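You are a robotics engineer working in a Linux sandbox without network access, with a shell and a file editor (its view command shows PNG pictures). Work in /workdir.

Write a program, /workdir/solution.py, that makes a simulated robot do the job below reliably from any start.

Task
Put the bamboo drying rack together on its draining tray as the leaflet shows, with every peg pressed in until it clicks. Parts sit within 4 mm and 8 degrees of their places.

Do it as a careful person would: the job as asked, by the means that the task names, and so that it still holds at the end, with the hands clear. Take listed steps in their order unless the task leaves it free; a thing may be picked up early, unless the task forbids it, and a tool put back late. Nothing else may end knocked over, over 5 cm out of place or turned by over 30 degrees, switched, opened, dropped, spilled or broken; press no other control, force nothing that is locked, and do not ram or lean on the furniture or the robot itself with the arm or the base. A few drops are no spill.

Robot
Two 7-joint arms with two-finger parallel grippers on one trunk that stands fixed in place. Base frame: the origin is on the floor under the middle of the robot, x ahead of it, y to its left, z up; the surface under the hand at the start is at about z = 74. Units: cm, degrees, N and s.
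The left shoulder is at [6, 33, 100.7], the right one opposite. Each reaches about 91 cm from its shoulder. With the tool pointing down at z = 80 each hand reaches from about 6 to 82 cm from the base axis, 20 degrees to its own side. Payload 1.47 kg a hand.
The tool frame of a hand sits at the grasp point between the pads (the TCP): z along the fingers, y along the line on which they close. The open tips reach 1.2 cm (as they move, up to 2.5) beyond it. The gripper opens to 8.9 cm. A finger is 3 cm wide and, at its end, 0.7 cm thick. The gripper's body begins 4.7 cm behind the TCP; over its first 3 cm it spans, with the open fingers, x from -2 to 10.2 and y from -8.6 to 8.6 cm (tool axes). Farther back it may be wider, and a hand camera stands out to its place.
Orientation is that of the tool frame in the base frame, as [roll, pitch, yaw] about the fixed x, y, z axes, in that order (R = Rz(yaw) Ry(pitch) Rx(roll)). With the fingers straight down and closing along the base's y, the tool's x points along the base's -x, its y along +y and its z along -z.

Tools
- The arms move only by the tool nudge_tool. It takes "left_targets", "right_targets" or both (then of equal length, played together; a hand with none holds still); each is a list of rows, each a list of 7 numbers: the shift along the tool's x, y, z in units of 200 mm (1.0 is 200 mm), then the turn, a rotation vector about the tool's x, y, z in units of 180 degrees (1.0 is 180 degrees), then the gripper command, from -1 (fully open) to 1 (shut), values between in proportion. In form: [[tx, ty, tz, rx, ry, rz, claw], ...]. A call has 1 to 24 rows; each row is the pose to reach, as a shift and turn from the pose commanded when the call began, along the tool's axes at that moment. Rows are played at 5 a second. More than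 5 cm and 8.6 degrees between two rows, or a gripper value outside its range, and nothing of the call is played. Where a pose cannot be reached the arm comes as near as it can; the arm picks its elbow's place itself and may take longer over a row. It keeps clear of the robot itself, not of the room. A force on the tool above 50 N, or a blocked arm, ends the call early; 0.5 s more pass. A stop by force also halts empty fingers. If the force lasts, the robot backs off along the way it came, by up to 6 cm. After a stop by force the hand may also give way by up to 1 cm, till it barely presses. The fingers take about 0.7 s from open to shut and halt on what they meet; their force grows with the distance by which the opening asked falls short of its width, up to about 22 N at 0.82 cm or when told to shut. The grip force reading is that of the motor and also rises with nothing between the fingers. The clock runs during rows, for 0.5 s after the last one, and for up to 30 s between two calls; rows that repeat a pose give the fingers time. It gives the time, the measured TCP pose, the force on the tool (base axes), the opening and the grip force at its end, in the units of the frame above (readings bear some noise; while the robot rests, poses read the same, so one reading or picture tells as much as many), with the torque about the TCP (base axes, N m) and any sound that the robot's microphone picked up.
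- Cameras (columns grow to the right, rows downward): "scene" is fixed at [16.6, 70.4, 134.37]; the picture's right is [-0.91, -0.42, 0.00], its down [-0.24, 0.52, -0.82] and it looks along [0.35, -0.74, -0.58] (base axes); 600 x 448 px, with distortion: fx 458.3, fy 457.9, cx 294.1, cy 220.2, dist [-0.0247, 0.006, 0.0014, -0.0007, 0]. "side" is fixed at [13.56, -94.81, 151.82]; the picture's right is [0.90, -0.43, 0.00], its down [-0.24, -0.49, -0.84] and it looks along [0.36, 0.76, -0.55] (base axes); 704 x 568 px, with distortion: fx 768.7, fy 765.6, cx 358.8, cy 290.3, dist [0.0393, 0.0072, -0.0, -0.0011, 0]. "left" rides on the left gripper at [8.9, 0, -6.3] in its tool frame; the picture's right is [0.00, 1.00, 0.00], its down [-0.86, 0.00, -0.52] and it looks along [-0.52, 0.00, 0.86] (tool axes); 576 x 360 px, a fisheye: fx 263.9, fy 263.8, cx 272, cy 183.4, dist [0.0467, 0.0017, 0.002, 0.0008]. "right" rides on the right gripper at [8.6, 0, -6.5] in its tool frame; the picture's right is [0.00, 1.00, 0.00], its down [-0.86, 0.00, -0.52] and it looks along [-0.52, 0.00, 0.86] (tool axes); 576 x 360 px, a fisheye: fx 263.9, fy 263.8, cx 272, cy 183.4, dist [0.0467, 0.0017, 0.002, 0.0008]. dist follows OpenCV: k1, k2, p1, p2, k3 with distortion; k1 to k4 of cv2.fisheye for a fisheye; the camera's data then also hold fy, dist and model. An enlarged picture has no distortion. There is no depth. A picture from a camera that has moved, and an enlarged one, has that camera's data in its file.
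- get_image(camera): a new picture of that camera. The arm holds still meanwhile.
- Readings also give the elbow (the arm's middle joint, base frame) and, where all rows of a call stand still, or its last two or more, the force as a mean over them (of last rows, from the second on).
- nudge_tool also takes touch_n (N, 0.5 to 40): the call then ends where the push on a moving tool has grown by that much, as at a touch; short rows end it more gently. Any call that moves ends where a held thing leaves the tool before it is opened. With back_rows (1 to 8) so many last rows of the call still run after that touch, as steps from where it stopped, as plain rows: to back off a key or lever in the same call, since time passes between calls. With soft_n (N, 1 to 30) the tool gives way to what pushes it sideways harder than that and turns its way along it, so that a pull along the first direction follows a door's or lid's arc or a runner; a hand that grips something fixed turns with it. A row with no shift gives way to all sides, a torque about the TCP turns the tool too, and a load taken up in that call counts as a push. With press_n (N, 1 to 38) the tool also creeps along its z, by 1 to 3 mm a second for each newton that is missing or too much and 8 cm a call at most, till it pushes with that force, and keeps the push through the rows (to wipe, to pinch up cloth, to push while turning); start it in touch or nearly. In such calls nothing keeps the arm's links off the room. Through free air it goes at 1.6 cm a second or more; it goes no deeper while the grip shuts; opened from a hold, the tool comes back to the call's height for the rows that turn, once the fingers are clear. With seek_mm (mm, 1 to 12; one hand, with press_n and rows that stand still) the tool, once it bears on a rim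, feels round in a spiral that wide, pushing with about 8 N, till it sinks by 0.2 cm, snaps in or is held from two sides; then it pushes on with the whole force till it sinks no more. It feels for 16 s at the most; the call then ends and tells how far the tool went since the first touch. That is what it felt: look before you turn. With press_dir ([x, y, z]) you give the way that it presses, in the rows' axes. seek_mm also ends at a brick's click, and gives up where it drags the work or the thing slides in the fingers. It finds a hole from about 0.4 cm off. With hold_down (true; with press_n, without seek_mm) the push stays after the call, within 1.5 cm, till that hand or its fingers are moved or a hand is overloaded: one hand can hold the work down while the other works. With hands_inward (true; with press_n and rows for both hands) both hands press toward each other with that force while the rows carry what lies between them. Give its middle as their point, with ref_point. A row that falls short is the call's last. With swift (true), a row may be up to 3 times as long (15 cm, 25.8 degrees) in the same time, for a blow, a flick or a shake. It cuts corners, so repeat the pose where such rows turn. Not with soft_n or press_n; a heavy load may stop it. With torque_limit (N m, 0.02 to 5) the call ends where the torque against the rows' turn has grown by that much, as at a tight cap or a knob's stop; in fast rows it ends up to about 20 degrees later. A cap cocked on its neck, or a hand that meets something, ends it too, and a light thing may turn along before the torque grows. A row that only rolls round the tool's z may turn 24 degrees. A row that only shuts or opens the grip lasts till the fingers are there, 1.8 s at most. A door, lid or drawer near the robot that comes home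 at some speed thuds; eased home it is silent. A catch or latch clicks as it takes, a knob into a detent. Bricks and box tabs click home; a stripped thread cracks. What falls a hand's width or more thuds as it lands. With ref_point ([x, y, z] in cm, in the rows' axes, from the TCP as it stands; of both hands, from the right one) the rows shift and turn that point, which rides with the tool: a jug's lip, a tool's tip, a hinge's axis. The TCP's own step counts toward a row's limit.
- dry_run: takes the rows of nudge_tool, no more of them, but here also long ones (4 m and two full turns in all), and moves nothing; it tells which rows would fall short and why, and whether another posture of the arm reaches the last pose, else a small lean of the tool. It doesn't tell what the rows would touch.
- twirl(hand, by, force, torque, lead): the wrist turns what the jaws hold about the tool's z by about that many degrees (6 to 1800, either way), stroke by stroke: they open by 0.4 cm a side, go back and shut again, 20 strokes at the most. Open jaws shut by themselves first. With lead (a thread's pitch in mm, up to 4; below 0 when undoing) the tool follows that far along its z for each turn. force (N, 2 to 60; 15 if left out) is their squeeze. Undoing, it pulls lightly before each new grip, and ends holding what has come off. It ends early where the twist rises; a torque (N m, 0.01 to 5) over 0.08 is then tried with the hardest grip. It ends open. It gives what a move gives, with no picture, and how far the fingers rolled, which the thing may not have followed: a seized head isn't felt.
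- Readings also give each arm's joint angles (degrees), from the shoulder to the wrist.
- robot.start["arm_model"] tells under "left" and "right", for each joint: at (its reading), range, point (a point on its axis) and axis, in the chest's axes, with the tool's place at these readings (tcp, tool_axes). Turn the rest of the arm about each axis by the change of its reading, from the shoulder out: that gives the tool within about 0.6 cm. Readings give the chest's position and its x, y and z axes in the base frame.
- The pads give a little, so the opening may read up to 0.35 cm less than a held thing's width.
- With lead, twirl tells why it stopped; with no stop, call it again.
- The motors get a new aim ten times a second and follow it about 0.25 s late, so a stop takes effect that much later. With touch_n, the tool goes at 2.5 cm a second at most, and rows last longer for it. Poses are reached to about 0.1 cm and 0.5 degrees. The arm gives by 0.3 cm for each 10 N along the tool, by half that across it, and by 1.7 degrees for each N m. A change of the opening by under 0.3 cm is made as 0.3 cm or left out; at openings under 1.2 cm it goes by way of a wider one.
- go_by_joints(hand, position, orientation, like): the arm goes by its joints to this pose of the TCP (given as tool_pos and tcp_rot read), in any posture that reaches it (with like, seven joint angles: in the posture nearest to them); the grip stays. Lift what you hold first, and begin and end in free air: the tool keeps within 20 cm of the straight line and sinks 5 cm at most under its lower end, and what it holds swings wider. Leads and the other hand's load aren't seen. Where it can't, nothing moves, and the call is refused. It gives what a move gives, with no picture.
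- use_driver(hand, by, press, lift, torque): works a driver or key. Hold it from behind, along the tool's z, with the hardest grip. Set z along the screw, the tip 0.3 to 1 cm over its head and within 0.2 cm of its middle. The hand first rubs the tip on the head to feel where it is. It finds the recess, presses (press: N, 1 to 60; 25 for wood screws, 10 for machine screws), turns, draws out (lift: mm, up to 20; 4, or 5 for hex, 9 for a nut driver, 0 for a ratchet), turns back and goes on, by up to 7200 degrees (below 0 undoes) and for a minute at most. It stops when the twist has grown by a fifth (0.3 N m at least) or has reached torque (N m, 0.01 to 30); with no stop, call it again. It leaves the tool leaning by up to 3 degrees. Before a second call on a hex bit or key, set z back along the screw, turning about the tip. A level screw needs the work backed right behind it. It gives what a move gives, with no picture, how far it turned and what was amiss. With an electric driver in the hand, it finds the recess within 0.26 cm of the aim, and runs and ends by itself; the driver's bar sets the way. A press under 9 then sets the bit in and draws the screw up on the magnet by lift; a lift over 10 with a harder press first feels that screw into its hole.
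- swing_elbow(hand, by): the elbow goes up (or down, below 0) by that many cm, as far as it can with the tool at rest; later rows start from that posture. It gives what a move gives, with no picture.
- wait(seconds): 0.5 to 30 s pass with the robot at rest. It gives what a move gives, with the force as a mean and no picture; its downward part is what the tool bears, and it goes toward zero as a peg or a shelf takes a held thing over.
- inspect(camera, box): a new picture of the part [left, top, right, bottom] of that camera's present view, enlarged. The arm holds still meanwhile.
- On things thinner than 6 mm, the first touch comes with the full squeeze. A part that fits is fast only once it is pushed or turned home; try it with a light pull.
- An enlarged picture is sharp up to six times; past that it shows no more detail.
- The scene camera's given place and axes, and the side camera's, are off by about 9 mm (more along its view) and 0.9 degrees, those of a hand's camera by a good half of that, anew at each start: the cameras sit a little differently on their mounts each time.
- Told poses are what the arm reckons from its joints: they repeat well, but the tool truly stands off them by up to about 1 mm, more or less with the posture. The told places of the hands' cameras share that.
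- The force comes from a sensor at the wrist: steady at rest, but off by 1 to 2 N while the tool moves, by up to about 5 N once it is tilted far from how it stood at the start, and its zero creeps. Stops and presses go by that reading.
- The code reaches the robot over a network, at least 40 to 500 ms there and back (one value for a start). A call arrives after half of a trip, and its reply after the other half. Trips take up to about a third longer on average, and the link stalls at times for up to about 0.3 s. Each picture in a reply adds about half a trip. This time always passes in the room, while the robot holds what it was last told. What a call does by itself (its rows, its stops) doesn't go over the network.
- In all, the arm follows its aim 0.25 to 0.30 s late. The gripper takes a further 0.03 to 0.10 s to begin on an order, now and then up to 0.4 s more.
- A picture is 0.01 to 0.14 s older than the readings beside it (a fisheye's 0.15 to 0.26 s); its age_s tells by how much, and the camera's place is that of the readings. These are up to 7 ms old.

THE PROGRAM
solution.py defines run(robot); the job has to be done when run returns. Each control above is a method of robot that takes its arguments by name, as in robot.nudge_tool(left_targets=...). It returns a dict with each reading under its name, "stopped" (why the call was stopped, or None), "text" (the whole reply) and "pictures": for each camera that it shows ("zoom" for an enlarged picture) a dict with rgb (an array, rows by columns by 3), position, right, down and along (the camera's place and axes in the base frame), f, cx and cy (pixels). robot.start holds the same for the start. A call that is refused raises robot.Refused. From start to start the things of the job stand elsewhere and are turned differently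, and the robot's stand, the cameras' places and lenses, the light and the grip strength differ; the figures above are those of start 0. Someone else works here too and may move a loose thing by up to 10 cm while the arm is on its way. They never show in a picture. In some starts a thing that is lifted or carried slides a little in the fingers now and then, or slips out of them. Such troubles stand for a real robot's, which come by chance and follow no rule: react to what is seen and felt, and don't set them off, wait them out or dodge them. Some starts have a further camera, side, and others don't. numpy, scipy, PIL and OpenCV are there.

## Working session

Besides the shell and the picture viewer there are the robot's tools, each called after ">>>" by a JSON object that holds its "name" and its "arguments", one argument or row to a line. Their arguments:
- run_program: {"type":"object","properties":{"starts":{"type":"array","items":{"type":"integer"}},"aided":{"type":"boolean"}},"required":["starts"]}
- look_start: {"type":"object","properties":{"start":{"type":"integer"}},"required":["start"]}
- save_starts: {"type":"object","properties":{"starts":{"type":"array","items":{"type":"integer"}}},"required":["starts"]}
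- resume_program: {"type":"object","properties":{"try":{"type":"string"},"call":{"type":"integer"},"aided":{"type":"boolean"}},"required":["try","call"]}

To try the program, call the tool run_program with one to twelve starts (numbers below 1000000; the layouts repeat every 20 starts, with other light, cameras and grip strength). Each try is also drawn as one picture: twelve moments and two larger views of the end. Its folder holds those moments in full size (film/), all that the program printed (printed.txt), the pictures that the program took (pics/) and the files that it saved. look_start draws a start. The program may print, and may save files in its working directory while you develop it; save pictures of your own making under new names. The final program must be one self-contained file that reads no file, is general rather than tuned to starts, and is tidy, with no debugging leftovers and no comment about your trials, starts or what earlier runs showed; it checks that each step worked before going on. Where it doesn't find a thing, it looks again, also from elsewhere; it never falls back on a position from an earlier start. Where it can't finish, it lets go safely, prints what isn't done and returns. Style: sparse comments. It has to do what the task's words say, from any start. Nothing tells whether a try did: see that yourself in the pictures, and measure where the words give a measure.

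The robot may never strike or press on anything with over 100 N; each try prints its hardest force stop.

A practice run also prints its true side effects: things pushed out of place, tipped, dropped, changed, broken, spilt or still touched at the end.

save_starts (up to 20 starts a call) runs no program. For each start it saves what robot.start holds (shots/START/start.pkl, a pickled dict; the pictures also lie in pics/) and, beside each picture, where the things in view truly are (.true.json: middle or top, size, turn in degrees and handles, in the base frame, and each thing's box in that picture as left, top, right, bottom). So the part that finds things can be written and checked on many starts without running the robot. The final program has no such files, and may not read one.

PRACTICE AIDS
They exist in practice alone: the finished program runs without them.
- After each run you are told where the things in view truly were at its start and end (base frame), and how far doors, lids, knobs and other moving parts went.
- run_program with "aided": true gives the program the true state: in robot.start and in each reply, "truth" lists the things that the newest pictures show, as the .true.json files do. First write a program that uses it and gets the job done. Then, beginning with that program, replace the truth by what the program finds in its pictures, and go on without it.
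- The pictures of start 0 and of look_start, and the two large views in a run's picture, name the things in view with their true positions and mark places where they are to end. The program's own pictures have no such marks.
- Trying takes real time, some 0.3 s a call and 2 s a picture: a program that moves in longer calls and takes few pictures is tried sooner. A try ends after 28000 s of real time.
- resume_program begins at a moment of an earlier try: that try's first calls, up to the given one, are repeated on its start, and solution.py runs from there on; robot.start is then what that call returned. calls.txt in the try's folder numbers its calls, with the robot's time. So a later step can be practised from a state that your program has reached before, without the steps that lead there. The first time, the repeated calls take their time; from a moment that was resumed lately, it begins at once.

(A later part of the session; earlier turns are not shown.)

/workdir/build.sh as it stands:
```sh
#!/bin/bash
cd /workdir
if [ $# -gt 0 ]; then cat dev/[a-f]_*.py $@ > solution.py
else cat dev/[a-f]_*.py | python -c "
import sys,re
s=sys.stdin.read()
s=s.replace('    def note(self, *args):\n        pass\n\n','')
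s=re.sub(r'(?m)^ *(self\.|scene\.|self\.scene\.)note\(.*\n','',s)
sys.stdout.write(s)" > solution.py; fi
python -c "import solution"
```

View /workdir/tmp/a.png

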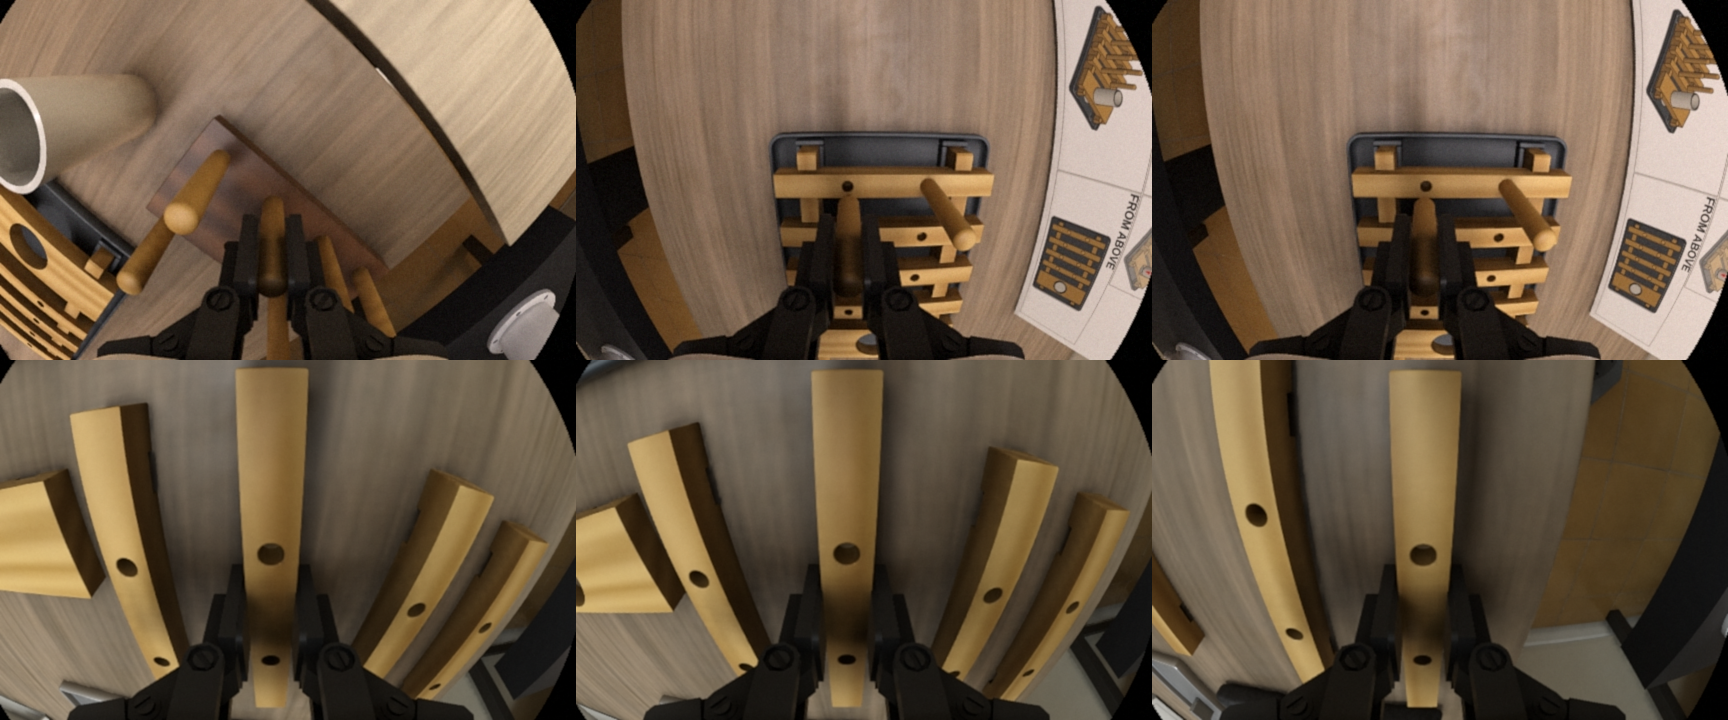

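```bash
cd /workdir; ./build.sh dev/z_debug.py; cat dev/z_debug.py
```

```text
# ======== development logging (not part of the final program)
import pickle, time, traceback
_LOG = []; _LOOKS = []; _JOB = [None]; _TRUTH = [None]; _EVENTS = []
def _r(v, n=2): return np.round(np.asarray(v, float), n).tolist()
def _e(T): return _r(np.r_[T[:3, 3], rotvec_of(T)])
def say(*a): _LOG.append(' '.join(map(str, a)))
class _Robot:
    def __init__(self, robot): self.r = robot; self.start = robot.start; self.Refused = robot.Refused; self.n = 0
    def __getattr__(self, name):
        f = getattr(self.r, name)
        def call(**kw):
            try: reply = f(**kw)
            except self.Refused as e: say('REFUSED', name, e); raise
            self.n += 1
            side = 'left' if 'left_targets' in kw or kw.get('hand') == 'left' else 'right'
            if name == 'get_image':
                _TRUTH[0] = reply.get('truth')
                if reply.get('heard'): say('  HEARD', reply['heard'])
            else:
                o = {k: v for k, v in kw.items() if not k.endswith('targets') and k not in ('press_dir', 'like', 'position', 'orientation')}
                keep = [l for l in reply['text'].split('\n') if not l.startswith(('left_', 'right_', 'time', 'chest', 'truth')) and 'joints allow' not in l]
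                say(f"  #{self.n} t{reply['time']:.0f} {side[0]} {len(kw.get(side+'_targets', []))}r {o or ''} p{reply[side+'_tool_pos']} F{reply[side+'_ft_force']} w{reply[side+'_width']} g{reply[side+'_grip_force']:.0f} J{_r(reply[side+'_joint angles'],0)}", ' | '.join(keep)[:300])
            return reply
        return call
_NAMES = {RAIL: 'notched rail', SLAT: 'drilled slat', SHELF: 'cup shelf', CUP: 'chopstick cup', PEG: 'bamboo peg'}
def _true(thing):
    T = _TRUTH[0]
    if not T: return ''
    T = T['things'] if isinstance(T, dict) else T
    c = [t for t in T if t.get('name') == _NAMES.get(thing.shape) and 'centre' in t]
    if not c: return ''
    t = min(c, key=lambda t: np.linalg.norm(np.array(t['centre']) - thing.place))
    return f"TRUE-est{_r(np.array(t['centre']) - thing.place)} tilt{t.get('tilt')}"
_look = Arm.look
def _look2(self):
    v = _look(self); s = _JOB[0].scene
    _LOOKS.append(dict(side=self.side, pic=dict(v.lens), tool=v.tool, width=self.width, error=self.camera.error.copy(), gains=self.camera.gains, n=self.robot.n, truth=_TRUTH[0],
                       things=[(t.shape.name, t.pose.copy(), t in s.seated) for t in s.things if t is not None and t.shape.name != 'hand']))
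    say(f'  #{self.robot.n} look {len(_LOOKS)-1}', 'miss', _r(self.pose[:3, 3] - self.aim[:3, 3]))
    return v
Arm.look = _look2
def _note(self, kind, *a):
    if kind in ('observe', 'held'):
        old, new, share, extra = a[:4]
        axes = extra if kind == 'held' else np.eye(3)
        say(f'   {kind} {old.shape.name} at {_r(new.place)} d{_r(np.r_[(new.place-old.place)@axes, rotvec_of(new.pose@inv(old.pose))@axes])} s{share:.2f}' + (f'/{extra}' if kind == 'observe' else ''), *a[4:], _true(new))
    else: say('  ', kind, *[_e(x) if isinstance(x, np.ndarray) and x.shape == (4, 4) else _r(x) if isinstance(x, (float, np.floating, np.ndarray)) else x for x in a])
Scene.note = _note
def _wrap(name, before=None, after=None):
    f = getattr(Job, name)
    def g(self, *a, **k):
        if before: say(before(self, *a, **k))
        try: out = f(self, *a, **k)
        except Trouble as t:
            if not hasattr(t, 'said'): t.said = 1; say(f'TROUBLE in {name}: {t}'); _EVENTS.append(f'#{self.robot.n} {_SLOT[0]}: {str(t)[4:]}')
            raise
        if after: say(after(self, out))
        return out
    setattr(Job, name, g)
_SLOT = ['']
def _plan(thing, h):
    return f" plan {h.arm.side} {thing.shape.name} {_r(thing.place,1)} face{h.grasp.face} c{h.cost:.1f} tips{_r(apply(h.grasp.tool,(0,0,2.4)),1)} (%.1f %d ln%d) o{h.opening:.1f}" % (*h.arm.reach(h.tool), angle_between(h.tool[:3, 2], -UP))
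def _fill(j, s): _SLOT[0] = s.name; return f'== {s.name}'
_wrap('fill', _fill)
_wrap('check_rack', lambda j: '== CHECK'); _wrap('take', lambda j, t, h: _plan(t, h)); _wrap('place'); _wrap('travel'); _wrap('choose'); _wrap('pick'); _wrap('hand_over', lambda j, *a: ' HANDOVER'); _wrap('set_down', lambda j, *a: ' SET DOWN'); _wrap('press_top', lambda j, *a: ' PRESS TOP')
_wrap('drag', lambda j, t, h, by: f' DRAG by {_r(by,1)}' + _plan(t, h), lambda j, o: ' DRAGGED')
_wrap('seek', lambda j, s, t: f' SEEK {s.name} {_r(t,1)}')
_wrap('survey', None, lambda j, o: 'SURVEY ' + '; '.join(f'{t.shape.name} {_r(t.place[:2])} {yaw_of(t.pose):.0f}' for t in j.scene.things) + ' cams ' + str([(_e(a.camera.error), _r(a.camera.gains)) for a in j.arms]))
_init = Job.__init__
def _init2(self, robot): _JOB[0] = self; _init(self, robot)
Job.__init__ = _init2
_run = run
def run(robot):
    t0 = time.time()
    try: _run(_Robot(robot))
    except Exception: say(traceback.format_exc()); print(traceback.format_exc()[-400:])
    open('log.txt', 'w').write('\n'.join(_LOG) + '\n')
    for l in _LOOKS: l['pic']['rgb'] = cv2.imencode('.png', np.asarray(l['pic']['rgb']))[1]
    pickle.dump(_LOOKS, open('looks.pkl', 'wb'))
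    print(f"real {time.time()-t0:.0f}s", len(_EVENTS), "troubles")
```

>>> {"name": "run_program", "arguments": {
  "starts": [900,906,1001,1002,1004,1007,1009,1010,1013,1018]
}}

```text
start 900: the program ran to its end; ended at 628 s after 292 calls; force stops 0; side effects: none; picture: runs/035_start900/film.png
truly, at the start (base frame, cm): notched rail middle [38.6, -1.6, 75.6], turned -85.0 degrees; notched rail middle [45.3, 3.5, 75.6], turned -81.0 degrees; drilled slat middle [40.7, 29.5, 75.0], turned -1.0 degrees; drilled slat middle [46.4, 28.0, 75.0], turned -3.0 degrees; drilled slat middle [52.5, 25.6, 75.0], turned 4.0 degrees; drilled slat middle [57.8, 26.6, 75.0], turned 2.0 degrees; cup shelf middle [69.3, 24.1, 74.8], turned -84.0 degrees; chopstick cup middle [76.6, -10.1, 79.0], turned -35.0 degrees; bamboo peg middle [49.9, -25.7, 79.1], turned -81.0 degrees; bamboo peg middle [50.6, -30.2, 79.1], turned -81.0 degrees; bamboo peg middle [54.3, -25.0, 79.1], turned -81.0 degrees; bamboo peg middle [55.0, -29.5, 79.1], turned -81.0 degrees; bamboo peg middle [58.6, -24.3, 79.1], turned -81.0 degrees; bamboo peg middle [59.3, -28.7, 79.1], turned -81.0 degrees; bamboo peg middle [62.9, -23.6, 79.1], turned -81.0 degrees; bamboo peg middle [63.7, -28.0, 79.1], turned -81.0 degrees
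truly, at the end (base frame, cm): notched rail middle [66.2, 1.3, 76.0], turned -90.0 degrees; notched rail middle [54.2, 1.3, 76.0], turned -90.0 degrees; drilled slat middle [60.2, 7.5, 77.2], turned 90.0 degrees; drilled slat middle [60.1, 3.1, 77.2], turned 90.0 degrees; drilled slat middle [60.1, 11.9, 77.2], turned 90.0 degrees; drilled slat middle [60.2, -1.3, 77.2], turned 90.0 degrees; cup shelf middle [60.2, -7.5, 77.0], turned -90.0 degrees; chopstick cup middle [60.2, -7.4, 79.4], turned -68.0 degrees; bamboo peg middle [63.1, 11.9, 81.5], turned -26.0 degrees; bamboo peg middle [57.2, 7.5, 81.5], turned -49.0 degrees; bamboo peg middle [63.1, 3.1, 81.6], turned -62.0 degrees; bamboo peg middle [57.1, 3.0, 81.5], turned -50.0 degrees; bamboo peg middle [57.1, 11.8, 81.5], turned 70.0 degrees; bamboo peg middle [63.2, 7.5, 81.5], turned -1.0 degrees; bamboo peg middle [63.2, -1.3, 81.5], turned -26.0 degrees; bamboo peg middle [57.2, -1.3, 81.5], turned -49.0 degrees
The rack is assembled.
real 1321s 0 troubles

start 906: the program ran to its end; ended at 876 s after 396 calls; force stops 0; side effects: none; picture: runs/035_start906/film.png
truly, at the start (base frame, cm): notched rail middle [36.0, 14.1, 75.6], turned 92.0 degrees; notched rail middle [43.6, 2.1, 75.6], turned 74.0 degrees; drilled slat middle [40.7, 29.8, 75.0], turned -6.0 degrees; drilled slat middle [46.3, 27.2, 75.0], turned 6.0 degrees; drilled slat middle [52.3, 28.3, 75.0], turned 4.0 degrees; drilled slat middle [58.5, 29.1, 75.0], turned -1.0 degrees; cup shelf middle [68.5, 29.0, 74.8], turned 2.0 degrees; chopstick cup middle [58.9, -22.3, 79.0], turned -78.0 degrees; bamboo peg middle [38.5, -19.6, 79.1], turned -90.0 degrees; bamboo peg middle [38.5, -24.1, 79.1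], turned -90.0 degrees; bamboo peg middle [42.9, -19.7, 79.1], turned -90.0 degrees; bamboo peg middle [42.9, -24.2, 79.1], turned -90.0 degrees; bamboo peg middle [47.3, -19.7, 79.1], turned -90.0 degrees; bamboo peg middle [47.3, -24.2, 79.1], turned -90.0 degrees; bamboo peg middle [51.7, -19.7, 79.1], turned -90.0 degrees; bamboo peg middle [51.7, -24.2, 79.1], turned -90.0 degrees
truly, at the end (base frame, cm): notched rail middle [54.2, 1.3, 76.0], turned -90.0 degrees; notched rail middle [66.2, 1.3, 76.0], turned -90.0 degrees; drilled slat middle [60.2, -1.3, 77.2], turned -90.0 degrees; drilled slat middle [60.2, 11.9, 77.2], turned 90.0 degrees; drilled slat middle [60.1, 7.5, 77.2], turned 90.0 degrees; drilled slat middle [60.1, 3.1, 77.2], turned 90.0 degrees; cup shelf middle [60.3, -7.5, 77.0], turned 90.0 degrees; chopstick cup middle [60.4, -7.5, 79.4], turned -72.0 degrees; bamboo peg middle [63.2, -1.3, 81.5], turned -96.0 degrees; bamboo peg middle [57.2, -1.3, 81.5], turned -72.0 degrees; bamboo peg middle [57.1, 3.1, 81.5], turned -53.0 degrees; bamboo peg middle [63.1, 3.1, 81.5], turned -72.0 degrees; bamboo peg middle [57.2, 11.9, 81.5], turned 36.0 degrees; bamboo peg middle [63.2, 11.9, 81.6], turned -74.0 degrees; bamboo peg middle [63.1, 7.5, 81.5], turned -25.0 degrees; bamboo peg middle [57.1, 7.5, 81.5], turned -72.0 degrees
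The rack is assembled.
real 1578s 1 troubles

start 1001: the program ran to its end; ended at 602 s after 286 calls; force stops 0; side effects: none; picture: runs/035_start1001/film.png
truly, at the start (base frame, cm): notched rail middle [35.1, -1.4, 75.6], turned -90.0 degrees; notched rail middle [41.0, -0.1, 75.6], turned -83.0 degrees; drilled slat middle [37.0, 26.7, 75.0], turned 1.0 degrees; drilled slat middle [41.6, 23.3, 75.0], turned 1.0 degrees; drilled slat middle [45.4, 31.1, 75.0], turned -3.0 degrees; drilled slat middle [52.3, 26.8, 75.0], turned -6.0 degrees; cup shelf middle [64.6, 27.4, 74.8], turned 42.0 degrees; chopstick cup middle [68.7, -4.5, 79.0], turned -94.0 degrees; bamboo peg middle [50.1, -17.0, 79.1], turned -120.0 degrees; bamboo peg middle [47.8, -20.9, 79.1], turned -120.0 degrees; bamboo peg middle [53.9, -19.3, 79.1], turned -120.0 degrees; bamboo peg middle [51.6, -23.1, 79.1], turned -120.0 degrees; bamboo peg middle [57.7, -21.5, 79.1], turned -120.0 degrees; bamboo peg middle [55.4, -25.4, 79.1], turned -120.0 degrees; bamboo peg middle [61.5, -23.7, 79.1], turned -120.0 degrees; bamboo peg middle [59.2, -27.6, 79.1], turned -120.0 degrees
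truly, at the end (base frame, cm): notched rail middle [49.1, 1.3, 76.0], turned -90.0 degrees; notched rail middle [61.1, 1.3, 76.0], turned -90.0 degrees; drilled slat middle [55.1, 11.9, 77.2], turned 90.0 degrees; drilled slat middle [55.2, 3.2, 77.2], turned 90.0 degrees; drilled slat middle [55.1, -1.3, 77.2], turned -90.0 degrees; drilled slat middle [55.1, 7.6, 77.2], turned 90.0 degrees; cup shelf middle [55.1, -7.4, 77.0], turned 90.0 degrees; chopstick cup middle [55.2, -7.4, 79.4], turned -101.0 degrees; bamboo peg middle [58.1, 11.9, 81.5], turned 5.0 degrees; bamboo peg middle [58.1, 7.6, 81.5], turned 29.0 degrees; bamboo peg middle [52.1, 11.9, 81.5], turned -103.0 degrees; bamboo peg middle [52.0, -1.3, 81.5], turned -104.0 degrees; bamboo peg middle [58.2, 3.1, 81.5], turned -104.0 degrees; bamboo peg middle [52.1, 7.6, 81.5], turned -78.0 degrees; bamboo peg middle [58.0, -1.3, 81.5], turned -90.0 degrees; bamboo peg middle [52.2, 3.1, 81.5], turned -90.0 degrees
The rack is assembled.
real 1252s 0 troubles

start 1002: the program ran to its end; ended at 698 s after 315 calls; force stops 0; side effects: none; picture: runs/035_start1002/film.png
truly, at the start (base frame, cm): notched rail middle [39.2, 6.4, 75.6], turned -81.0 degrees; notched rail middle [45.2, 4.0, 75.6], turned -90.0 degrees; drilled slat middle [39.7, 32.3, 75.0], turned 165.0 degrees; drilled slat middle [47.3, 35.1, 75.0], turned -6.0 degrees; drilled slat middle [52.7, 30.5, 75.0], turned 172.0 degrees; drilled slat middle [57.4, 32.1, 75.0], turned 0.0 degrees; cup shelf middle [69.6, 32.3, 74.8], turned 127.0 degrees; chopstick cup middle [64.8, -19.1, 79.0], turned -107.0 degrees; bamboo peg middle [40.0, -18.2, 79.1], turned -76.0 degrees; bamboo peg middle [41.1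, -22.6, 79.1], turned -76.0 degrees; bamboo peg middle [44.3, -17.2, 79.1], turned -76.0 degrees; bamboo peg middle [45.4, -21.6, 79.1], turned -76.0 degrees; bamboo peg middle [48.6, -16.1, 79.1], turned -76.0 degrees; bamboo peg middle [49.6, -20.5, 79.1], turned -76.0 degrees; bamboo peg middle [52.8, -15.1, 79.1], turned -76.0 degrees; bamboo peg middle [53.9, -19.5, 79.1], turned -76.0 degrees
truly, at the end (base frame, cm): notched rail middle [54.2, 6.2, 76.0], turned -90.0 degrees; notched rail middle [66.2, 6.2, 76.0], turned -90.0 degrees; drilled slat middle [60.2, 16.9, 77.2], turned 90.0 degrees; drilled slat middle [60.1, 12.5, 77.2], turned -90.0 degrees; drilled slat middle [60.1, 8.0, 77.2], turned 90.0 degrees; drilled slat middle [60.2, 3.7, 77.2], turned 90.0 degrees; cup shelf middle [60.2, -2.6, 77.0], turned 90.0 degrees; chopstick cup middle [60.2, -2.5, 79.4], turned -89.0 degrees; bamboo peg middle [63.2, 3.7, 81.5], turned -57.0 degrees; bamboo peg middle [57.1, 8.0, 81.5], turned -59.0 degrees; bamboo peg middle [57.2, 3.7, 81.5], turned -100.0 degrees; bamboo peg middle [57.1, 12.4, 81.5], turned 61.0 degrees; bamboo peg middle [63.1, 12.5, 81.5], turned -47.0 degrees; bamboo peg middle [63.1, 8.0, 81.5], turned -2.0 degrees; bamboo peg middle [57.2, 16.9, 81.5], turned -46.0 degrees; bamboo peg middle [63.2, 16.9, 81.5], turned -35.0 degrees
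The rack is assembled.
real 1435s 1 troubles

start 1004: the program ran to its end; ended at 603 s after 294 calls; force stops 0; side effects: none; picture: runs/035_start1004/film.png
truly, at the start (base frame, cm): notched rail middle [50.9, 6.2, 75.6], turned -84.0 degrees; notched rail middle [56.3, 8.4, 75.6], turned -86.0 degrees; drilled slat middle [50.3, 33.7, 75.0], turned 7.0 degrees; drilled slat middle [56.9, 35.3, 75.0], turned -10.0 degrees; drilled slat middle [62.9, 32.3, 75.0], turned -2.0 degrees; drilled slat middle [70.5, 31.3, 75.0], turned 6.0 degrees; cup shelf middle [78.7, 32.0, 74.8], turned 166.0 degrees; chopstick cup middle [81.3, -14.4, 79.0], turned -127.0 degrees; bamboo peg middle [57.2, -15.5, 79.1], turned -90.0 degrees; bamboo peg middle [57.2, -20.0, 79.1], turned -90.0 degrees; bamboo peg middle [61.6, -15.5, 79.1], turned -90.0 degrees; bamboo peg middle [61.6, -20.0, 79.1], turned -90.0 degrees; bamboo peg middle [66.0, -15.5, 79.1], turned -90.0 degrees; bamboo peg middle [66.0, -20.0, 79.1], turned -90.0 degrees; bamboo peg middle [70.4, -15.5, 79.1], turned -90.0 degrees; bamboo peg middle [70.4, -20.0, 79.1], turned -90.0 degrees
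truly, at the end (base frame, cm): notched rail middle [76.2, 6.3, 76.0], turned -90.0 degrees; notched rail middle [64.2, 6.3, 76.0], turned -90.0 degrees; drilled slat middle [70.1, 8.1, 77.2], turned 90.0 degrees; drilled slat middle [70.2, 16.9, 77.2], turned -90.0 degrees; drilled slat middle [70.2, 3.7, 77.2], turned -90.0 degrees; drilled slat middle [70.1, 12.5, 77.2], turned 90.0 degrees; cup shelf middle [70.2, -2.5, 77.0], turned 90.0 degrees; chopstick cup middle [70.2, -2.5, 79.4], turned -109.0 degrees; bamboo peg middle [73.2, 17.0, 81.6], turned -83.0 degrees; bamboo peg middle [67.1, 12.5, 81.5], turned -14.0 degrees; bamboo peg middle [67.2, 16.9, 81.5], turned -96.0 degrees; bamboo peg middle [73.1, 8.1, 81.5], turned -24.0 degrees; bamboo peg middle [73.1, 12.5, 81.5], turned -36.0 degrees; bamboo peg middle [67.2, 3.7, 81.5], turned -10.0 degrees; bamboo peg middle [67.1, 8.1, 81.5], turned -47.0 degrees; bamboo peg middle [73.2, 3.7, 81.5], turned -72.0 degrees
The rack is assembled.
real 1266s 0 troubles

start 1007: the program ran to its end; ended at 622 s after 283 calls; force stops 0; side effects: none; picture: runs/035_start1007/film.png
truly, at the start (base frame, cm): notched rail middle [34.9, 0.6, 75.6], turned -86.0 degrees; notched rail middle [40.0, -0.3, 75.6], turned -88.0 degrees; drilled slat middle [34.7, 25.2, 75.0], turned 4.0 degrees; drilled slat middle [49.0, 27.0, 75.0], turned 0.0 degrees; drilled slat middle [69.6, 8.9, 75.0], turned -164.0 degrees; drilled slat middle [54.6, 27.9, 75.0], turned 2.0 degrees; cup shelf middle [66.3, 31.0, 74.8], turned 101.0 degrees; chopstick cup middle [69.8, -11.1, 79.0], turned 174.0 degrees; bamboo peg middle [40.2, -20.3, 79.1], turned -85.0 degrees; bamboo peg middle [40.6,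 -24.7, 79.1], turned -85.0 degrees; bamboo peg middle [44.6, -19.9, 79.1], turned -85.0 degrees; bamboo peg middle [45.0, -24.4, 79.1], turned -85.0 degrees; bamboo peg middle [49.0, -19.5, 79.1], turned -85.0 degrees; bamboo peg middle [49.4, -24.0, 79.1], turned -85.0 degrees; bamboo peg middle [53.4, -19.2, 79.1], turned -85.0 degrees; bamboo peg middle [53.7, -23.6, 79.1], turned -85.0 degrees
truly, at the end (base frame, cm): notched rail middle [61.2, 1.3, 76.0], turned -90.0 degrees; notched rail middle [49.2, 1.3, 76.0], turned -90.0 degrees; drilled slat middle [55.2, 12.0, 77.2], turned 90.0 degrees; drilled slat middle [55.1, 7.6, 77.2], turned 90.0 degrees; drilled slat middle [55.2, -1.2, 77.2], turned -90.0 degrees; drilled slat middle [55.2, 3.2, 77.2], turned 90.0 degrees; cup shelf middle [55.2, -7.5, 77.0], turned 90.0 degrees; chopstick cup middle [55.2, -7.5, 79.4], turned -180.0 degrees; bamboo peg middle [52.2, 3.2, 81.5], turned -67.0 degrees; bamboo peg middle [52.2, 12.0, 81.5], turned 78.0 degrees; bamboo peg middle [58.2, 12.0, 81.5], turned 28.0 degrees; bamboo peg middle [58.2, 3.1, 81.5], turned -66.0 degrees; bamboo peg middle [58.1, 7.6, 81.5], turned 65.0 degrees; bamboo peg middle [52.1, 7.6, 81.5], turned -55.0 degrees; bamboo peg middle [58.2, -1.2, 81.5], turned -67.0 degrees; bamboo peg middle [52.2, -1.2, 81.5], turned -67.0 degrees
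The rack is assembled.
real 1339s 0 troubles

start 1009: the program ran to its end; ended at 640 s after 301 calls; force stops 0; side effects: none; picture: runs/035_start1009/film.png
truly, at the start (base frame, cm): notched rail middle [44.2, -6.2, 75.6], turned -93.0 degrees; notched rail middle [51.5, -3.5, 75.6], turned -88.0 degrees; drilled slat middle [44.3, 19.5, 75.0], turned 12.0 degrees; drilled slat middle [51.2, 24.7, 75.0], turned 12.0 degrees; drilled slat middle [56.9, 21.5, 75.0], turned -1.0 degrees; drilled slat middle [63.3, 22.1, 75.0], turned 3.0 degrees; cup shelf middle [71.9, 23.4, 74.8], turned 4.0 degrees; chopstick cup middle [62.9, -35.0, 79.0], turned 116.0 degrees; bamboo peg middle [46.5, -23.0, 79.1], turned -90.0 degrees; bamboo peg middle [46.5, -27.5, 79.1], turned -90.0 degrees; bamboo peg middle [50.9, -23.0, 79.1], turned -90.0 degrees; bamboo peg middle [50.9, -27.5, 79.1], turned -90.0 degrees; bamboo peg middle [55.3, -23.0, 79.1], turned -90.0 degrees; bamboo peg middle [55.3, -27.5, 79.1], turned -90.0 degrees; bamboo peg middle [59.7, -23.0, 79.1], turned -90.0 degrees; bamboo peg middle [59.7, -27.5, 79.1], turned -90.0 degrees
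truly, at the end (base frame, cm): notched rail middle [71.2, -3.7, 76.0], turned -90.0 degrees; notched rail middle [59.2, -3.7, 76.0], turned -90.0 degrees; drilled slat middle [65.1, 6.9, 77.2], turned 90.0 degrees; drilled slat middle [65.2, 2.5, 77.2], turned 90.0 degrees; drilled slat middle [65.3, -6.3, 77.2], turned 90.0 degrees; drilled slat middle [65.3, -1.9, 77.2], turned 90.0 degrees; cup shelf middle [65.2, -12.5, 77.0], turned 90.0 degrees; chopstick cup middle [65.3, -12.5, 79.4], turned 146.0 degrees; bamboo peg middle [62.2, -1.8, 81.6], turned -71.0 degrees; bamboo peg middle [62.2, -6.3, 81.5], turned -72.0 degrees; bamboo peg middle [68.2, -1.9, 81.5], turned -48.0 degrees; bamboo peg middle [62.2, 2.6, 81.5], turned -72.0 degrees; bamboo peg middle [68.1, 6.9, 81.5], turned -48.0 degrees; bamboo peg middle [68.3, -6.3, 81.5], turned -81.0 degrees; bamboo peg middle [62.1, 6.9, 81.5], turned -48.0 degrees; bamboo peg middle [68.2, 2.5, 81.5], turned -1.0 degrees
The rack is assembled.
real 1322s 0 troubles

start 1010: the program ran to its end; ended at 671 s after 306 calls; force stops 0; side effects: none; picture: runs/035_start1010/film.png
truly, at the start (base frame, cm): notched rail middle [44.8, -3.9, 75.6], turned -87.0 degrees; notched rail middle [52.0, 0.1, 75.6], turned -94.0 degrees; drilled slat middle [43.6, 28.0, 75.0], turned 4.0 degrees; drilled slat middle [52.2, 31.0, 75.0], turned 159.0 degrees; drilled slat middle [61.0, 26.0, 75.0], turned -164.0 degrees; drilled slat middle [78.6, 28.9, 75.0], turned -175.0 degrees; cup shelf middle [69.5, 29.4, 74.8], turned 6.0 degrees; chopstick cup middle [44.8, -28.5, 79.0], turned 51.0 degrees; bamboo peg middle [53.0, -22.0, 79.1], turned -92.0 degrees; bamboo peg middle [52.9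, -26.5, 79.1], turned -92.0 degrees; bamboo peg middle [57.4, -22.2, 79.1], turned -92.0 degrees; bamboo peg middle [57.3, -26.7, 79.1], turned -92.0 degrees; bamboo peg middle [61.8, -22.4, 79.1], turned -92.0 degrees; bamboo peg middle [61.7, -26.9, 79.1], turned -92.0 degrees; bamboo peg middle [66.2, -22.5, 79.1], turned -92.0 degrees; bamboo peg middle [66.1, -27.0, 79.1], turned -92.0 degrees
truly, at the end (base frame, cm): notched rail middle [71.2, 1.3, 76.0], turned -90.0 degrees; notched rail middle [59.2, 1.3, 76.0], turned -90.0 degrees; drilled slat middle [65.2, 3.1, 77.2], turned 90.0 degrees; drilled slat middle [65.2, 7.5, 77.2], turned 90.0 degrees; drilled slat middle [65.2, 11.9, 77.2], turned -90.0 degrees; drilled slat middle [65.2, -1.3, 77.2], turned -90.0 degrees; cup shelf middle [65.3, -7.5, 77.0], turned 90.0 degrees; chopstick cup middle [65.4, -7.6, 79.4], turned 69.0 degrees; bamboo peg middle [68.2, 11.9, 81.5], turned -50.0 degrees; bamboo peg middle [62.2, 7.5, 81.5], turned -20.0 degrees; bamboo peg middle [62.2, 11.9, 81.5], turned -50.0 degrees; bamboo peg middle [68.2, 7.5, 81.5], turned -38.0 degrees; bamboo peg middle [68.2, -1.3, 81.5], turned -39.0 degrees; bamboo peg middle [62.2, -1.3, 81.5], turned -62.0 degrees; bamboo peg middle [68.2, 3.1, 81.5], turned -61.0 degrees; bamboo peg middle [62.2, 3.1, 81.5], turned -63.0 degrees
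The rack is assembled.
real 1341s 0 troubles

start 1013: the program ran to its end; ended at 707 s after 285 calls; force stops 0; side effects: none; picture: runs/035_start1013/film.png
truly, at the start (base frame, cm): notched rail middle [44.8, -3.8, 75.6], turned -93.0 degrees; notched rail middle [52.9, -2.6, 75.6], turned -90.0 degrees; drilled slat middle [44.0, 20.7, 75.0], turned -6.0 degrees; drilled slat middle [49.1, 20.6, 75.0], turned 0.0 degrees; drilled slat middle [78.3, 13.7, 75.0], turned -3.0 degrees; drilled slat middle [59.6, 27.7, 75.0], turned -142.0 degrees; cup shelf middle [70.9, 29.2, 74.8], turned 0.0 degrees; chopstick cup middle [73.4, -19.0, 79.0], turned 25.0 degrees; bamboo peg middle [46.8, -21.3, 79.1], turned -95.0 degrees; bamboo peg middle [46.4, -25.8, 79.1], turned -95.0 degrees; bamboo peg middle [51.2, -21.7, 79.1], turned -95.0 degrees; bamboo peg middle [50.8, -26.2, 79.1], turned -95.0 degrees; bamboo peg middle [55.6, -22.1, 79.1], turned -95.0 degrees; bamboo peg middle [55.2, -26.6, 79.1], turned -95.0 degrees; bamboo peg middle [60.0, -22.5, 79.1], turned -95.0 degrees; bamboo peg middle [59.6, -27.0, 79.1], turned -95.0 degrees
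truly, at the end (base frame, cm): notched rail middle [71.3, 1.5, 76.0], turned -90.0 degrees; notched rail middle [59.3, 1.5, 76.0], turned -90.0 degrees; drilled slat middle [65.2, 3.3, 77.2], turned 90.0 degrees; drilled slat middle [65.3, 7.7, 77.2], turned 89.0 degrees; drilled slat middle [65.2, -1.1, 77.2], turned 89.0 degrees; drilled slat middle [65.3, 12.1, 77.2], turned -90.0 degrees; cup shelf middle [65.3, -7.3, 77.0], turned 90.0 degrees; chopstick cup middle [65.3, -7.3, 79.4], turned 19.0 degrees; bamboo peg middle [68.2, -1.1, 81.5], turned -42.0 degrees; bamboo peg middle [62.2, 3.3, 81.5], turned -79.0 degrees; bamboo peg middle [62.3, 7.8, 81.5], turned -43.0 degrees; bamboo peg middle [68.2, 3.3, 81.5], turned -66.0 degrees; bamboo peg middle [68.3, 12.1, 81.5], turned -54.0 degrees; bamboo peg middle [62.3, 12.2, 81.5], turned -65.0 degrees; bamboo peg middle [68.3, 7.7, 81.5], turned -30.0 degrees; bamboo peg middle [62.2, -1.1, 81.5], turned -66.0 degrees
The rack is assembled.
real 1397s 0 troubles

start 1018: the program ran to its end; ended at 685 s after 285 calls; force stops 0; side effects: none; picture: runs/035_start1018/film.png
truly, at the start (base frame, cm): notched rail middle [49.4, -13.3, 75.6], turned -92.0 degrees; notched rail middle [55.1, -9.9, 75.6], turned -82.0 degrees; drilled slat middle [48.1, 21.4, 75.0], turned -4.0 degrees; drilled slat middle [54.1, 19.7, 75.0], turned 2.0 degrees; drilled slat middle [61.2, 17.7, 75.0], turned -8.0 degrees; drilled slat middle [68.2, 17.7, 75.0], turned 169.0 degrees; cup shelf middle [77.7, 17.2, 74.8], turned 12.0 degrees; chopstick cup middle [76.9, -32.3, 79.0], turned 138.0 degrees; bamboo peg middle [51.9, -30.2, 79.1], turned -90.0 degrees; bamboo peg middle [51.8,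 -34.7, 79.1], turned -90.0 degrees; bamboo peg middle [56.3, -30.2, 79.1], turned -90.0 degrees; bamboo peg middle [56.2, -34.7, 79.1], turned -90.0 degrees; bamboo peg middle [60.7, -30.3, 79.1], turned -90.0 degrees; bamboo peg middle [60.6, -34.8, 79.1], turned -90.0 degrees; bamboo peg middle [65.1, -30.3, 79.1], turned -90.0 degrees; bamboo peg middle [65.0, -34.8, 79.1], turned -90.0 degrees
truly, at the end (base frame, cm): notched rail middle [76.2, -8.7, 76.0], turned -90.0 degrees; notched rail middle [64.2, -8.7, 76.0], turned -90.0 degrees; drilled slat middle [70.2, -2.5, 77.2], turned 90.0 degrees; drilled slat middle [70.2, 1.9, 77.2], turned 90.0 degrees; drilled slat middle [70.2, -6.9, 77.2], turned 90.0 degrees; drilled slat middle [70.2, -11.2, 77.2], turned -90.0 degrees; cup shelf middle [70.3, -17.5, 77.0], turned 90.0 degrees; chopstick cup middle [70.4, -17.4, 79.4], turned 96.0 degrees; bamboo peg middle [67.2, -6.9, 81.5], turned -72.0 degrees; bamboo peg middle [67.2, -11.2, 81.5], turned -60.0 degrees; bamboo peg middle [67.1, -2.5, 81.5], turned -49.0 degrees; bamboo peg middle [73.2, -11.3, 81.5], turned -12.0 degrees; bamboo peg middle [73.1, -2.5, 81.5], turned -48.0 degrees; bamboo peg middle [73.2, -6.8, 81.5], turned -61.0 degrees; bamboo peg middle [73.2, 2.0, 81.5], turned -24.0 degrees; bamboo peg middle [67.2, 1.9, 81.5], turned -12.0 degrees
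The rack is assembled.
real 1413s 0 troubles
```

```bash
cd /workdir; grep -n "amiss" runs/035_start900/log.txt; grep -n TROUBLE runs/035_*/log.txt; echo; grep -h amiss runs/0[23]*/log.txt | awk '{print $2}' | sort -n | head -30 | tr '\n' ' '; echo; grep -h amiss runs/0[23]*/log.txt | wc -l; awk '/== far peg of slat 1/,/== near peg of slat 2/' runs/035_start906/log.txt | grep -v "^  #" | cut -c1-170 | head -120
```

```text
68:   amiss 0.81 0.8 0.0
97:   amiss 0.77 0.69 4.56
130:   amiss 0.99 0.99 0.01
167:   amiss 0.99 0.99 0.01
195:   amiss 0.99 1.0 0.01
225:   amiss 0.95 0.86 6.01
250:   amiss 0.96 0.96 0.01
runs/035_start1002/log.txt:473:TROUBLE in travel: the part slipped out
runs/035_start906/log.txt:254:TROUBLE in take: the fingers met something

0.62 0.62 0.64 0.68 0.68 0.69 0.69 0.69 0.7 0.7 0.7 0.7 0.7 0.71 0.71 0.71 0.71 0.72 0.72 0.73 0.73 0.73 0.73 0.74 0.75 0.75 0.75 0.76 0.76 0.76 
509
== far peg of slat 1
 plan right peg [47.3, -24.1, 79.2] face0 c0.8 tips[-0.4, 0.0, 1.1] (37.6 -30 ln19) o2.8
   observe peg at [47.38, -24.19, 79.15] d[0.06, -0.09, 0.0, 0.0, 0.0, -0.0] s0.99/80 
   observe peg at [47.41, -19.74, 79.15] d[0.02, -0.03, -0.0, 0.0, -0.0, -0.0] s1.00/80 
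   observe peg at [51.75, -19.76, 79.15] d[-0.01, -0.06, -0.0, 0.0, 0.0, 0.0] s1.00/80 
   observe peg at [51.72, -24.22, 79.15] d[0.05, 0.03, 0.0, 0.0, 0.0, 0.0] s1.00/80 
   observe peg at [43.02, -24.17, 79.15] d[0.09, -0.1, -0.0, 0.0, 0.0, 0.0] s0.97/77 
   observe peg at [43.06, -19.72, 79.15] d[0.09, -0.15, -0.0, 0.0, 0.0, -0.0] s0.99/80 
   observe peg at [38.65, -19.66, 79.15] d[0.07, -0.14, -0.0, 0.0, 0.0, 0.0] s0.92/77 
   observe peg at [38.66, -24.16, 79.15] d[0.1, -0.11, -0.0, -0.0, 0.0, 0.0] s0.77/76 
   observe cup at [58.97, -22.33, 79.0] d[0.04, -0.1, 0.0, 0.0, 0.0, 0.0] s1.00/35 
   turnabout peg 0.99 0
   observe peg at [47.46, -19.79, 79.15] d[0.04, -0.05, -0.0, 0.0, -0.0, -0.0] s0.85/79 
   observe peg at [51.76, -19.78, 79.15] d[0.01, -0.02, -0.0, 0.0, 0.0, 0.0] s0.99/80 
   observe peg at [51.74, -24.23, 79.15] d[0.01, -0.01, 0.0, -0.0, 0.0, -0.0] s1.00/80 
   observe cup at [58.94, -22.33, 79.0] d[-0.03, 0.0, 0.0, 0.0, -0.0, -0.0] s1.00/27 
   held peg at [47.41, -24.22, 79.16] d[0.03, 0.02, 0.0, 0.02, -0.07, 0.01] s0.67 
   observe tray at [60.24, 1.2, 74.0] d[0.02, 0.04, 0.0, 0.0, -0.0, -0.07] s0.95/1025 0.07 
   held peg at [63.44, 11.72, 84.51] d[0.04, -0.0, 0.0, 0.0, -0.05, 0.0] s0.20 
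   observe slat at [60.23, 11.81, 77.2] d[0.01, 0.02, 0.0, -0.0, -0.0, -0.13] s0.98/0 
   short 0.93 [0.0, 0.0] [0.03, -0.01]
   short 1.08 [0.18, 0.0] [0.18, 0.05]
   short 1.07 [0.0, 0.0] [-0.03, 0.04]
   short 1.08 [-0.18, -0.0] [-0.18, -0.02]
   short 1.07 [0.09, -0.16] [0.09, -0.2]
   short 1.08 [0.09, 0.16] [0.07, 0.12]
   short 1.07 [0.36, 0.0] [0.39, 0.02]
   short 1.09 [-0.09, -0.16] [-0.13, -0.19]
   short 1.06 [-0.09, 0.16] [-0.1, 0.15]
   short 1.06 [0.27, -0.16] [0.27, -0.12]
   short 1.02 [0.27, 0.16] [0.33, 0.08]
   short 1.07 [-0.27, -0.16] [-0.3, -0.08]
   short 1.05 [-0.27, 0.16] [-0.26, 0.12]
   short 1.07 [-0.36, -0.0] [-0.35, 0.04]
   short 1.08 [0.45, -0.16] [0.45, -0.2]
   short 1.08 [0.45, 0.16] [0.47, 0.22]
   short 1.07 [0.54, -0.0] [0.55, -0.01]
   short 1.08 [0.0, -0.31] [0.02, -0.3]
   short 1.06 [-0.0, 0.31] [-0.01, 0.25]
   short 1.08 [0.18, -0.31] [0.19, -0.27]
   short 1.07 [0.18, 0.31] [0.24, 0.3]
   short 1.08 [-0.18, -0.31] [-0.19, -0.26]
   short 1.07 [-0.18, 0.31] [-0.19, 0.27]
   short 1.1 [-0.45, -0.16] [-0.41, -0.15]
   short 1.06 [-0.45, 0.16] [-0.49, 0.22]
   short 1.08 [0.36, -0.31] [0.31, -0.41]
   short 1.08 [0.36, 0.31] [0.4, 0.37]
   short 1.07 [-0.54, 0.0] [-0.5, -0.05]
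   short 1.05 [0.63, -0.16] [0.62, -0.08]
   short 1.07 [0.63, 0.16] [0.66, 0.16]
   short 1.06 [0.72, -0.0] [0.68, -0.08]
   short 1.09 [-0.36, -0.31] [-0.34, -0.24]
   short 1.08 [-0.36, 0.31] [-0.33, 0.29]
   short 1.07 [0.54, -0.31] [0.45, -0.31]
   short 1.08 [0.54, 0.31] [0.59, 0.31]
   short 1.06 [-0.63, -0.16] [-0.69, -0.14]
   short 1.06 [-0.63, 0.16] [-0.62, 0.15]
   short 1.07 [0.09, -0.47] [0.15, -0.5]
   short 1.07 [0.09, 0.47] [0.04, 0.46]
   short 1.07 [-0.09, -0.47] [-0.03, -0.44]
   short 1.07 [-0.09, 0.47] [-0.12, 0.48]
   short 1.09 [0.27, -0.47] [0.27, -0.51]
   short 1.07 [0.27, 0.47] [0.25, 0.49]
   short 1.07 [0.81, -0.16] [0.85, -0.16]
   observe tray at [60.26, 1.23, 74.0] d[0.02, 0.04, 0.0, 0.0, 0.0, -0.01] s0.92/1017 0.03 
   held peg at [63.3, 11.83, 84.44] d[0.0, -0.0, 0.0, -0.0, -0.0, -0.0] s0.08 
   observe slat at [60.36, 11.9, 77.2] d[0.11, 0.07, 0.0, -0.0, -0.0, -0.07] s0.99/0 
   short 1.06 [0.0, 0.0] [-0.03, -0.04]
   short 0.91 [0.18, -0.0] [0.23, -0.06]
   pressed True 0.78 [0.4, 1.0, 9.4] [0.02, -0.13]
   ended [0.17, -0.08] [0.3, -1.7, 1.1] 5.71
== near peg of slat 1
 plan right peg [47.5, -19.8, 79.2] face0 c0.2 tips[-0.2, 0.0, 1.1] (31.0 -57 ln9) o2.8
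   observe peg at [47.4, -19.71, 79.15] d[-0.06, 0.08, 0.0, 0.0, -0.0, -0.0] s0.99/80 
   observe peg at [51.75, -19.71, 79.15] d[-0.02, 0.08, -0.0, 0.0, -0.0, -0.0] s1.00/80 
   observe peg at [51.73, -24.17, 79.15] d[-0.01, 0.06, 0.0, -0.0, 0.0, -0.0] s0.72/68 
   observe peg at [42.98, -24.13, 79.15] d[-0.04, 0.04, -0.0, -0.0, 0.0, 0.0] s0.97/77 
   observe peg at [43.04, -19.67, 79.15] d[-0.02, 0.04, -0.0, 0.0, 0.0, 0.0] s0.89/72 
   observe peg at [38.63, -19.62, 79.15] d[-0.02, 0.03, 0.0, -0.0, 0.0, 0.0] s0.84/71 
   observe peg at [38.64, -24.15, 79.15] d[-0.02, 0.0, 0.0, -0.0, 0.0, -0.0] s0.63/32 
   observe cup at [58.94, -22.3, 79.0] d[-0.0, 0.04, 0.0, 0.0, -0.0, 0.0] s1.00/34 
   turnabout peg 0.99 0
   observe tray at [60.31, 1.22, 74.0] d[0.05, -0.01, -0.0, 0.0, -0.0, -0.06] s0.95/484 -0.03 
   observe peg at [51.74, -19.77, 79.15] d[-0.01, -0.06, -0.0, 0.0, -0.0, -0.0] s0.95/80 
   observe peg at [51.71, -24.19, 79.15] d[-0.01, -0.02, 0.0, -0.0, 0.0, -0.0] s0.93/80 
   observe peg at [42.96, -24.14, 79.15] d[-0.02, -0.01, -0.0, -0.0, 0.0, 0.0] s0.74/58 
   observe peg at [38.67, -24.15, 79.15] d[0.03, 0.01, -0.0, 0.0, 0.0, 0.0] s0.70/26 
   observe cup at [58.91, -22.3, 79.0] d[-0.03, -0.01, 0.0, 0.0, -0.0, -0.0] s1.00/25 
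   held peg at [47.41, -19.67, 79.15] d[-0.01, -0.04, -0.0, 0.01, -0.01, 0.0] s0.44 
   observe tray at [60.29, 1.28, 74.0] d[0.03, 0.05, 0.0, -0.0, 0.0, -0.15] s0.88/640 0.09 
   held peg at [57.28, 11.82, 84.44] d[-0.0, 0.02, -0.0, -0.0, -0.0, -0.0] s0.32 
   observe slat at [60.38, 11.89, 77.2] d[0.08, 0.01, -0.0, -0.0, 0.0, 0.09] s0.99/0 
   short 0.98 [0.0, 0.0] [0.08, 0.05]
   short 1.03 [0.18, 0.0] [0.13, -0.08]
   short 1.01 [-0.18, -0.0] [-0.13, 0.04]
   short 1.02 [0.09, -0.16] [0.03, -0.17]
   short 0.8 [0.09, 0.16] [0.14, 0.13]
   pressed True 0.72 [0.6, 0.1, 11.0] [-0.02, -0.01]
   ended [0.06, 0.21] [0.2, 0.1, 0.2] 90.32
== far peg of slat 2
 plan right peg [51.7, -19.8, 79.2] face0 c0.2 tips[-0.2, 0.0, 1.1] (26.2 -68 ln9) o2.8
   observe peg at [51.76, -19.7, 79.15] d[0.02, 0.07, -0.0, 0.0, -0.0, -0.0] s1.00/80 
   observe peg at [51.74, -24.14, 79.15] d[0.03, 0.05, 0.0, 0.0, 0.0, -0.0] s1.00/80 
   observe peg at [42.99, -24.11, 79.15] d[0.03, 0.03, -0.0, 0.0, 0.0, -0.0] s0.96/74 
   observe peg at [43.0, -19.64, 79.15] d[-0.03, 0.04, 0.0, 0.0, -0.0, -0.0] s0.98/60 
   observe peg at [38.63, -24.11, 79.15] d[-0.04, 0.03, 0.0, -0.0, -0.0, 0.0] s0.68/41 
   observe cup at [58.92, -22.25, 79.0] d[0.01, 0.05, 0.0, 0.0, -0.0, -0.0] s1.00/68 
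   turnabout peg 1.0 0
   observe tray at [60.33, 1.28, 74.0] d[0.04, 0.0, -0.0, 0.0, -0.0, 0.08] s0.92/578 -0.02 
   observe peg at [51.76, -24.17, 79.15] d[0.02, -0.03, 0.0, 0.0, 0.0, -0.0] s0.95/80 
   observe peg at [42.97, -24.11, 79.15] d[-0.02, -0.0, -0.0, 0.0, 0.0, -0.0] s0.81/58 
   observe peg at [42.97, -19.63, 79.15] d[-0.04, 0.0, 0.0, 0.0, -0.0, 0.0] s0.94/27 
   observe peg at [38.65, -24.09, 79.15] d[0.01, 0.03, -0.0, 0.0, 0.0, 0.0] s1.00/40 
   observe cup at [58.9, -22.27, 79.02] d[-0.01, -0.01, 0.02, 0.0, -0.0, -0.0] s1.00/68 
   held peg at [51.79, -19.66, 79.15] d[-0.01, -0.05, -0.0, 0.01, -0.01, 0.0] s0.58 
   observe tray at [60.26, 1.23, 74.0] d[-0.03, -0.05, 0.0, 0.0, 0.0, 0.02] s0.94/1015 0.04 
   held peg at [63.17, 7.52, 84.34] d[0.0, 0.04, 0.0, -0.01, 0.0, -0.0] s0.16 
   observe slat at [60.25, 7.43, 77.2] d[-0.01, -0.0, 0.0, -0.0, 0.0, 0.05] s0.97/0 
   short 0.87 [0.0, 0.0] [0.12, 0.02]
   pressed True 0.77 [-0.5, -0.5, 11.3] [0.11, 0.06]
```

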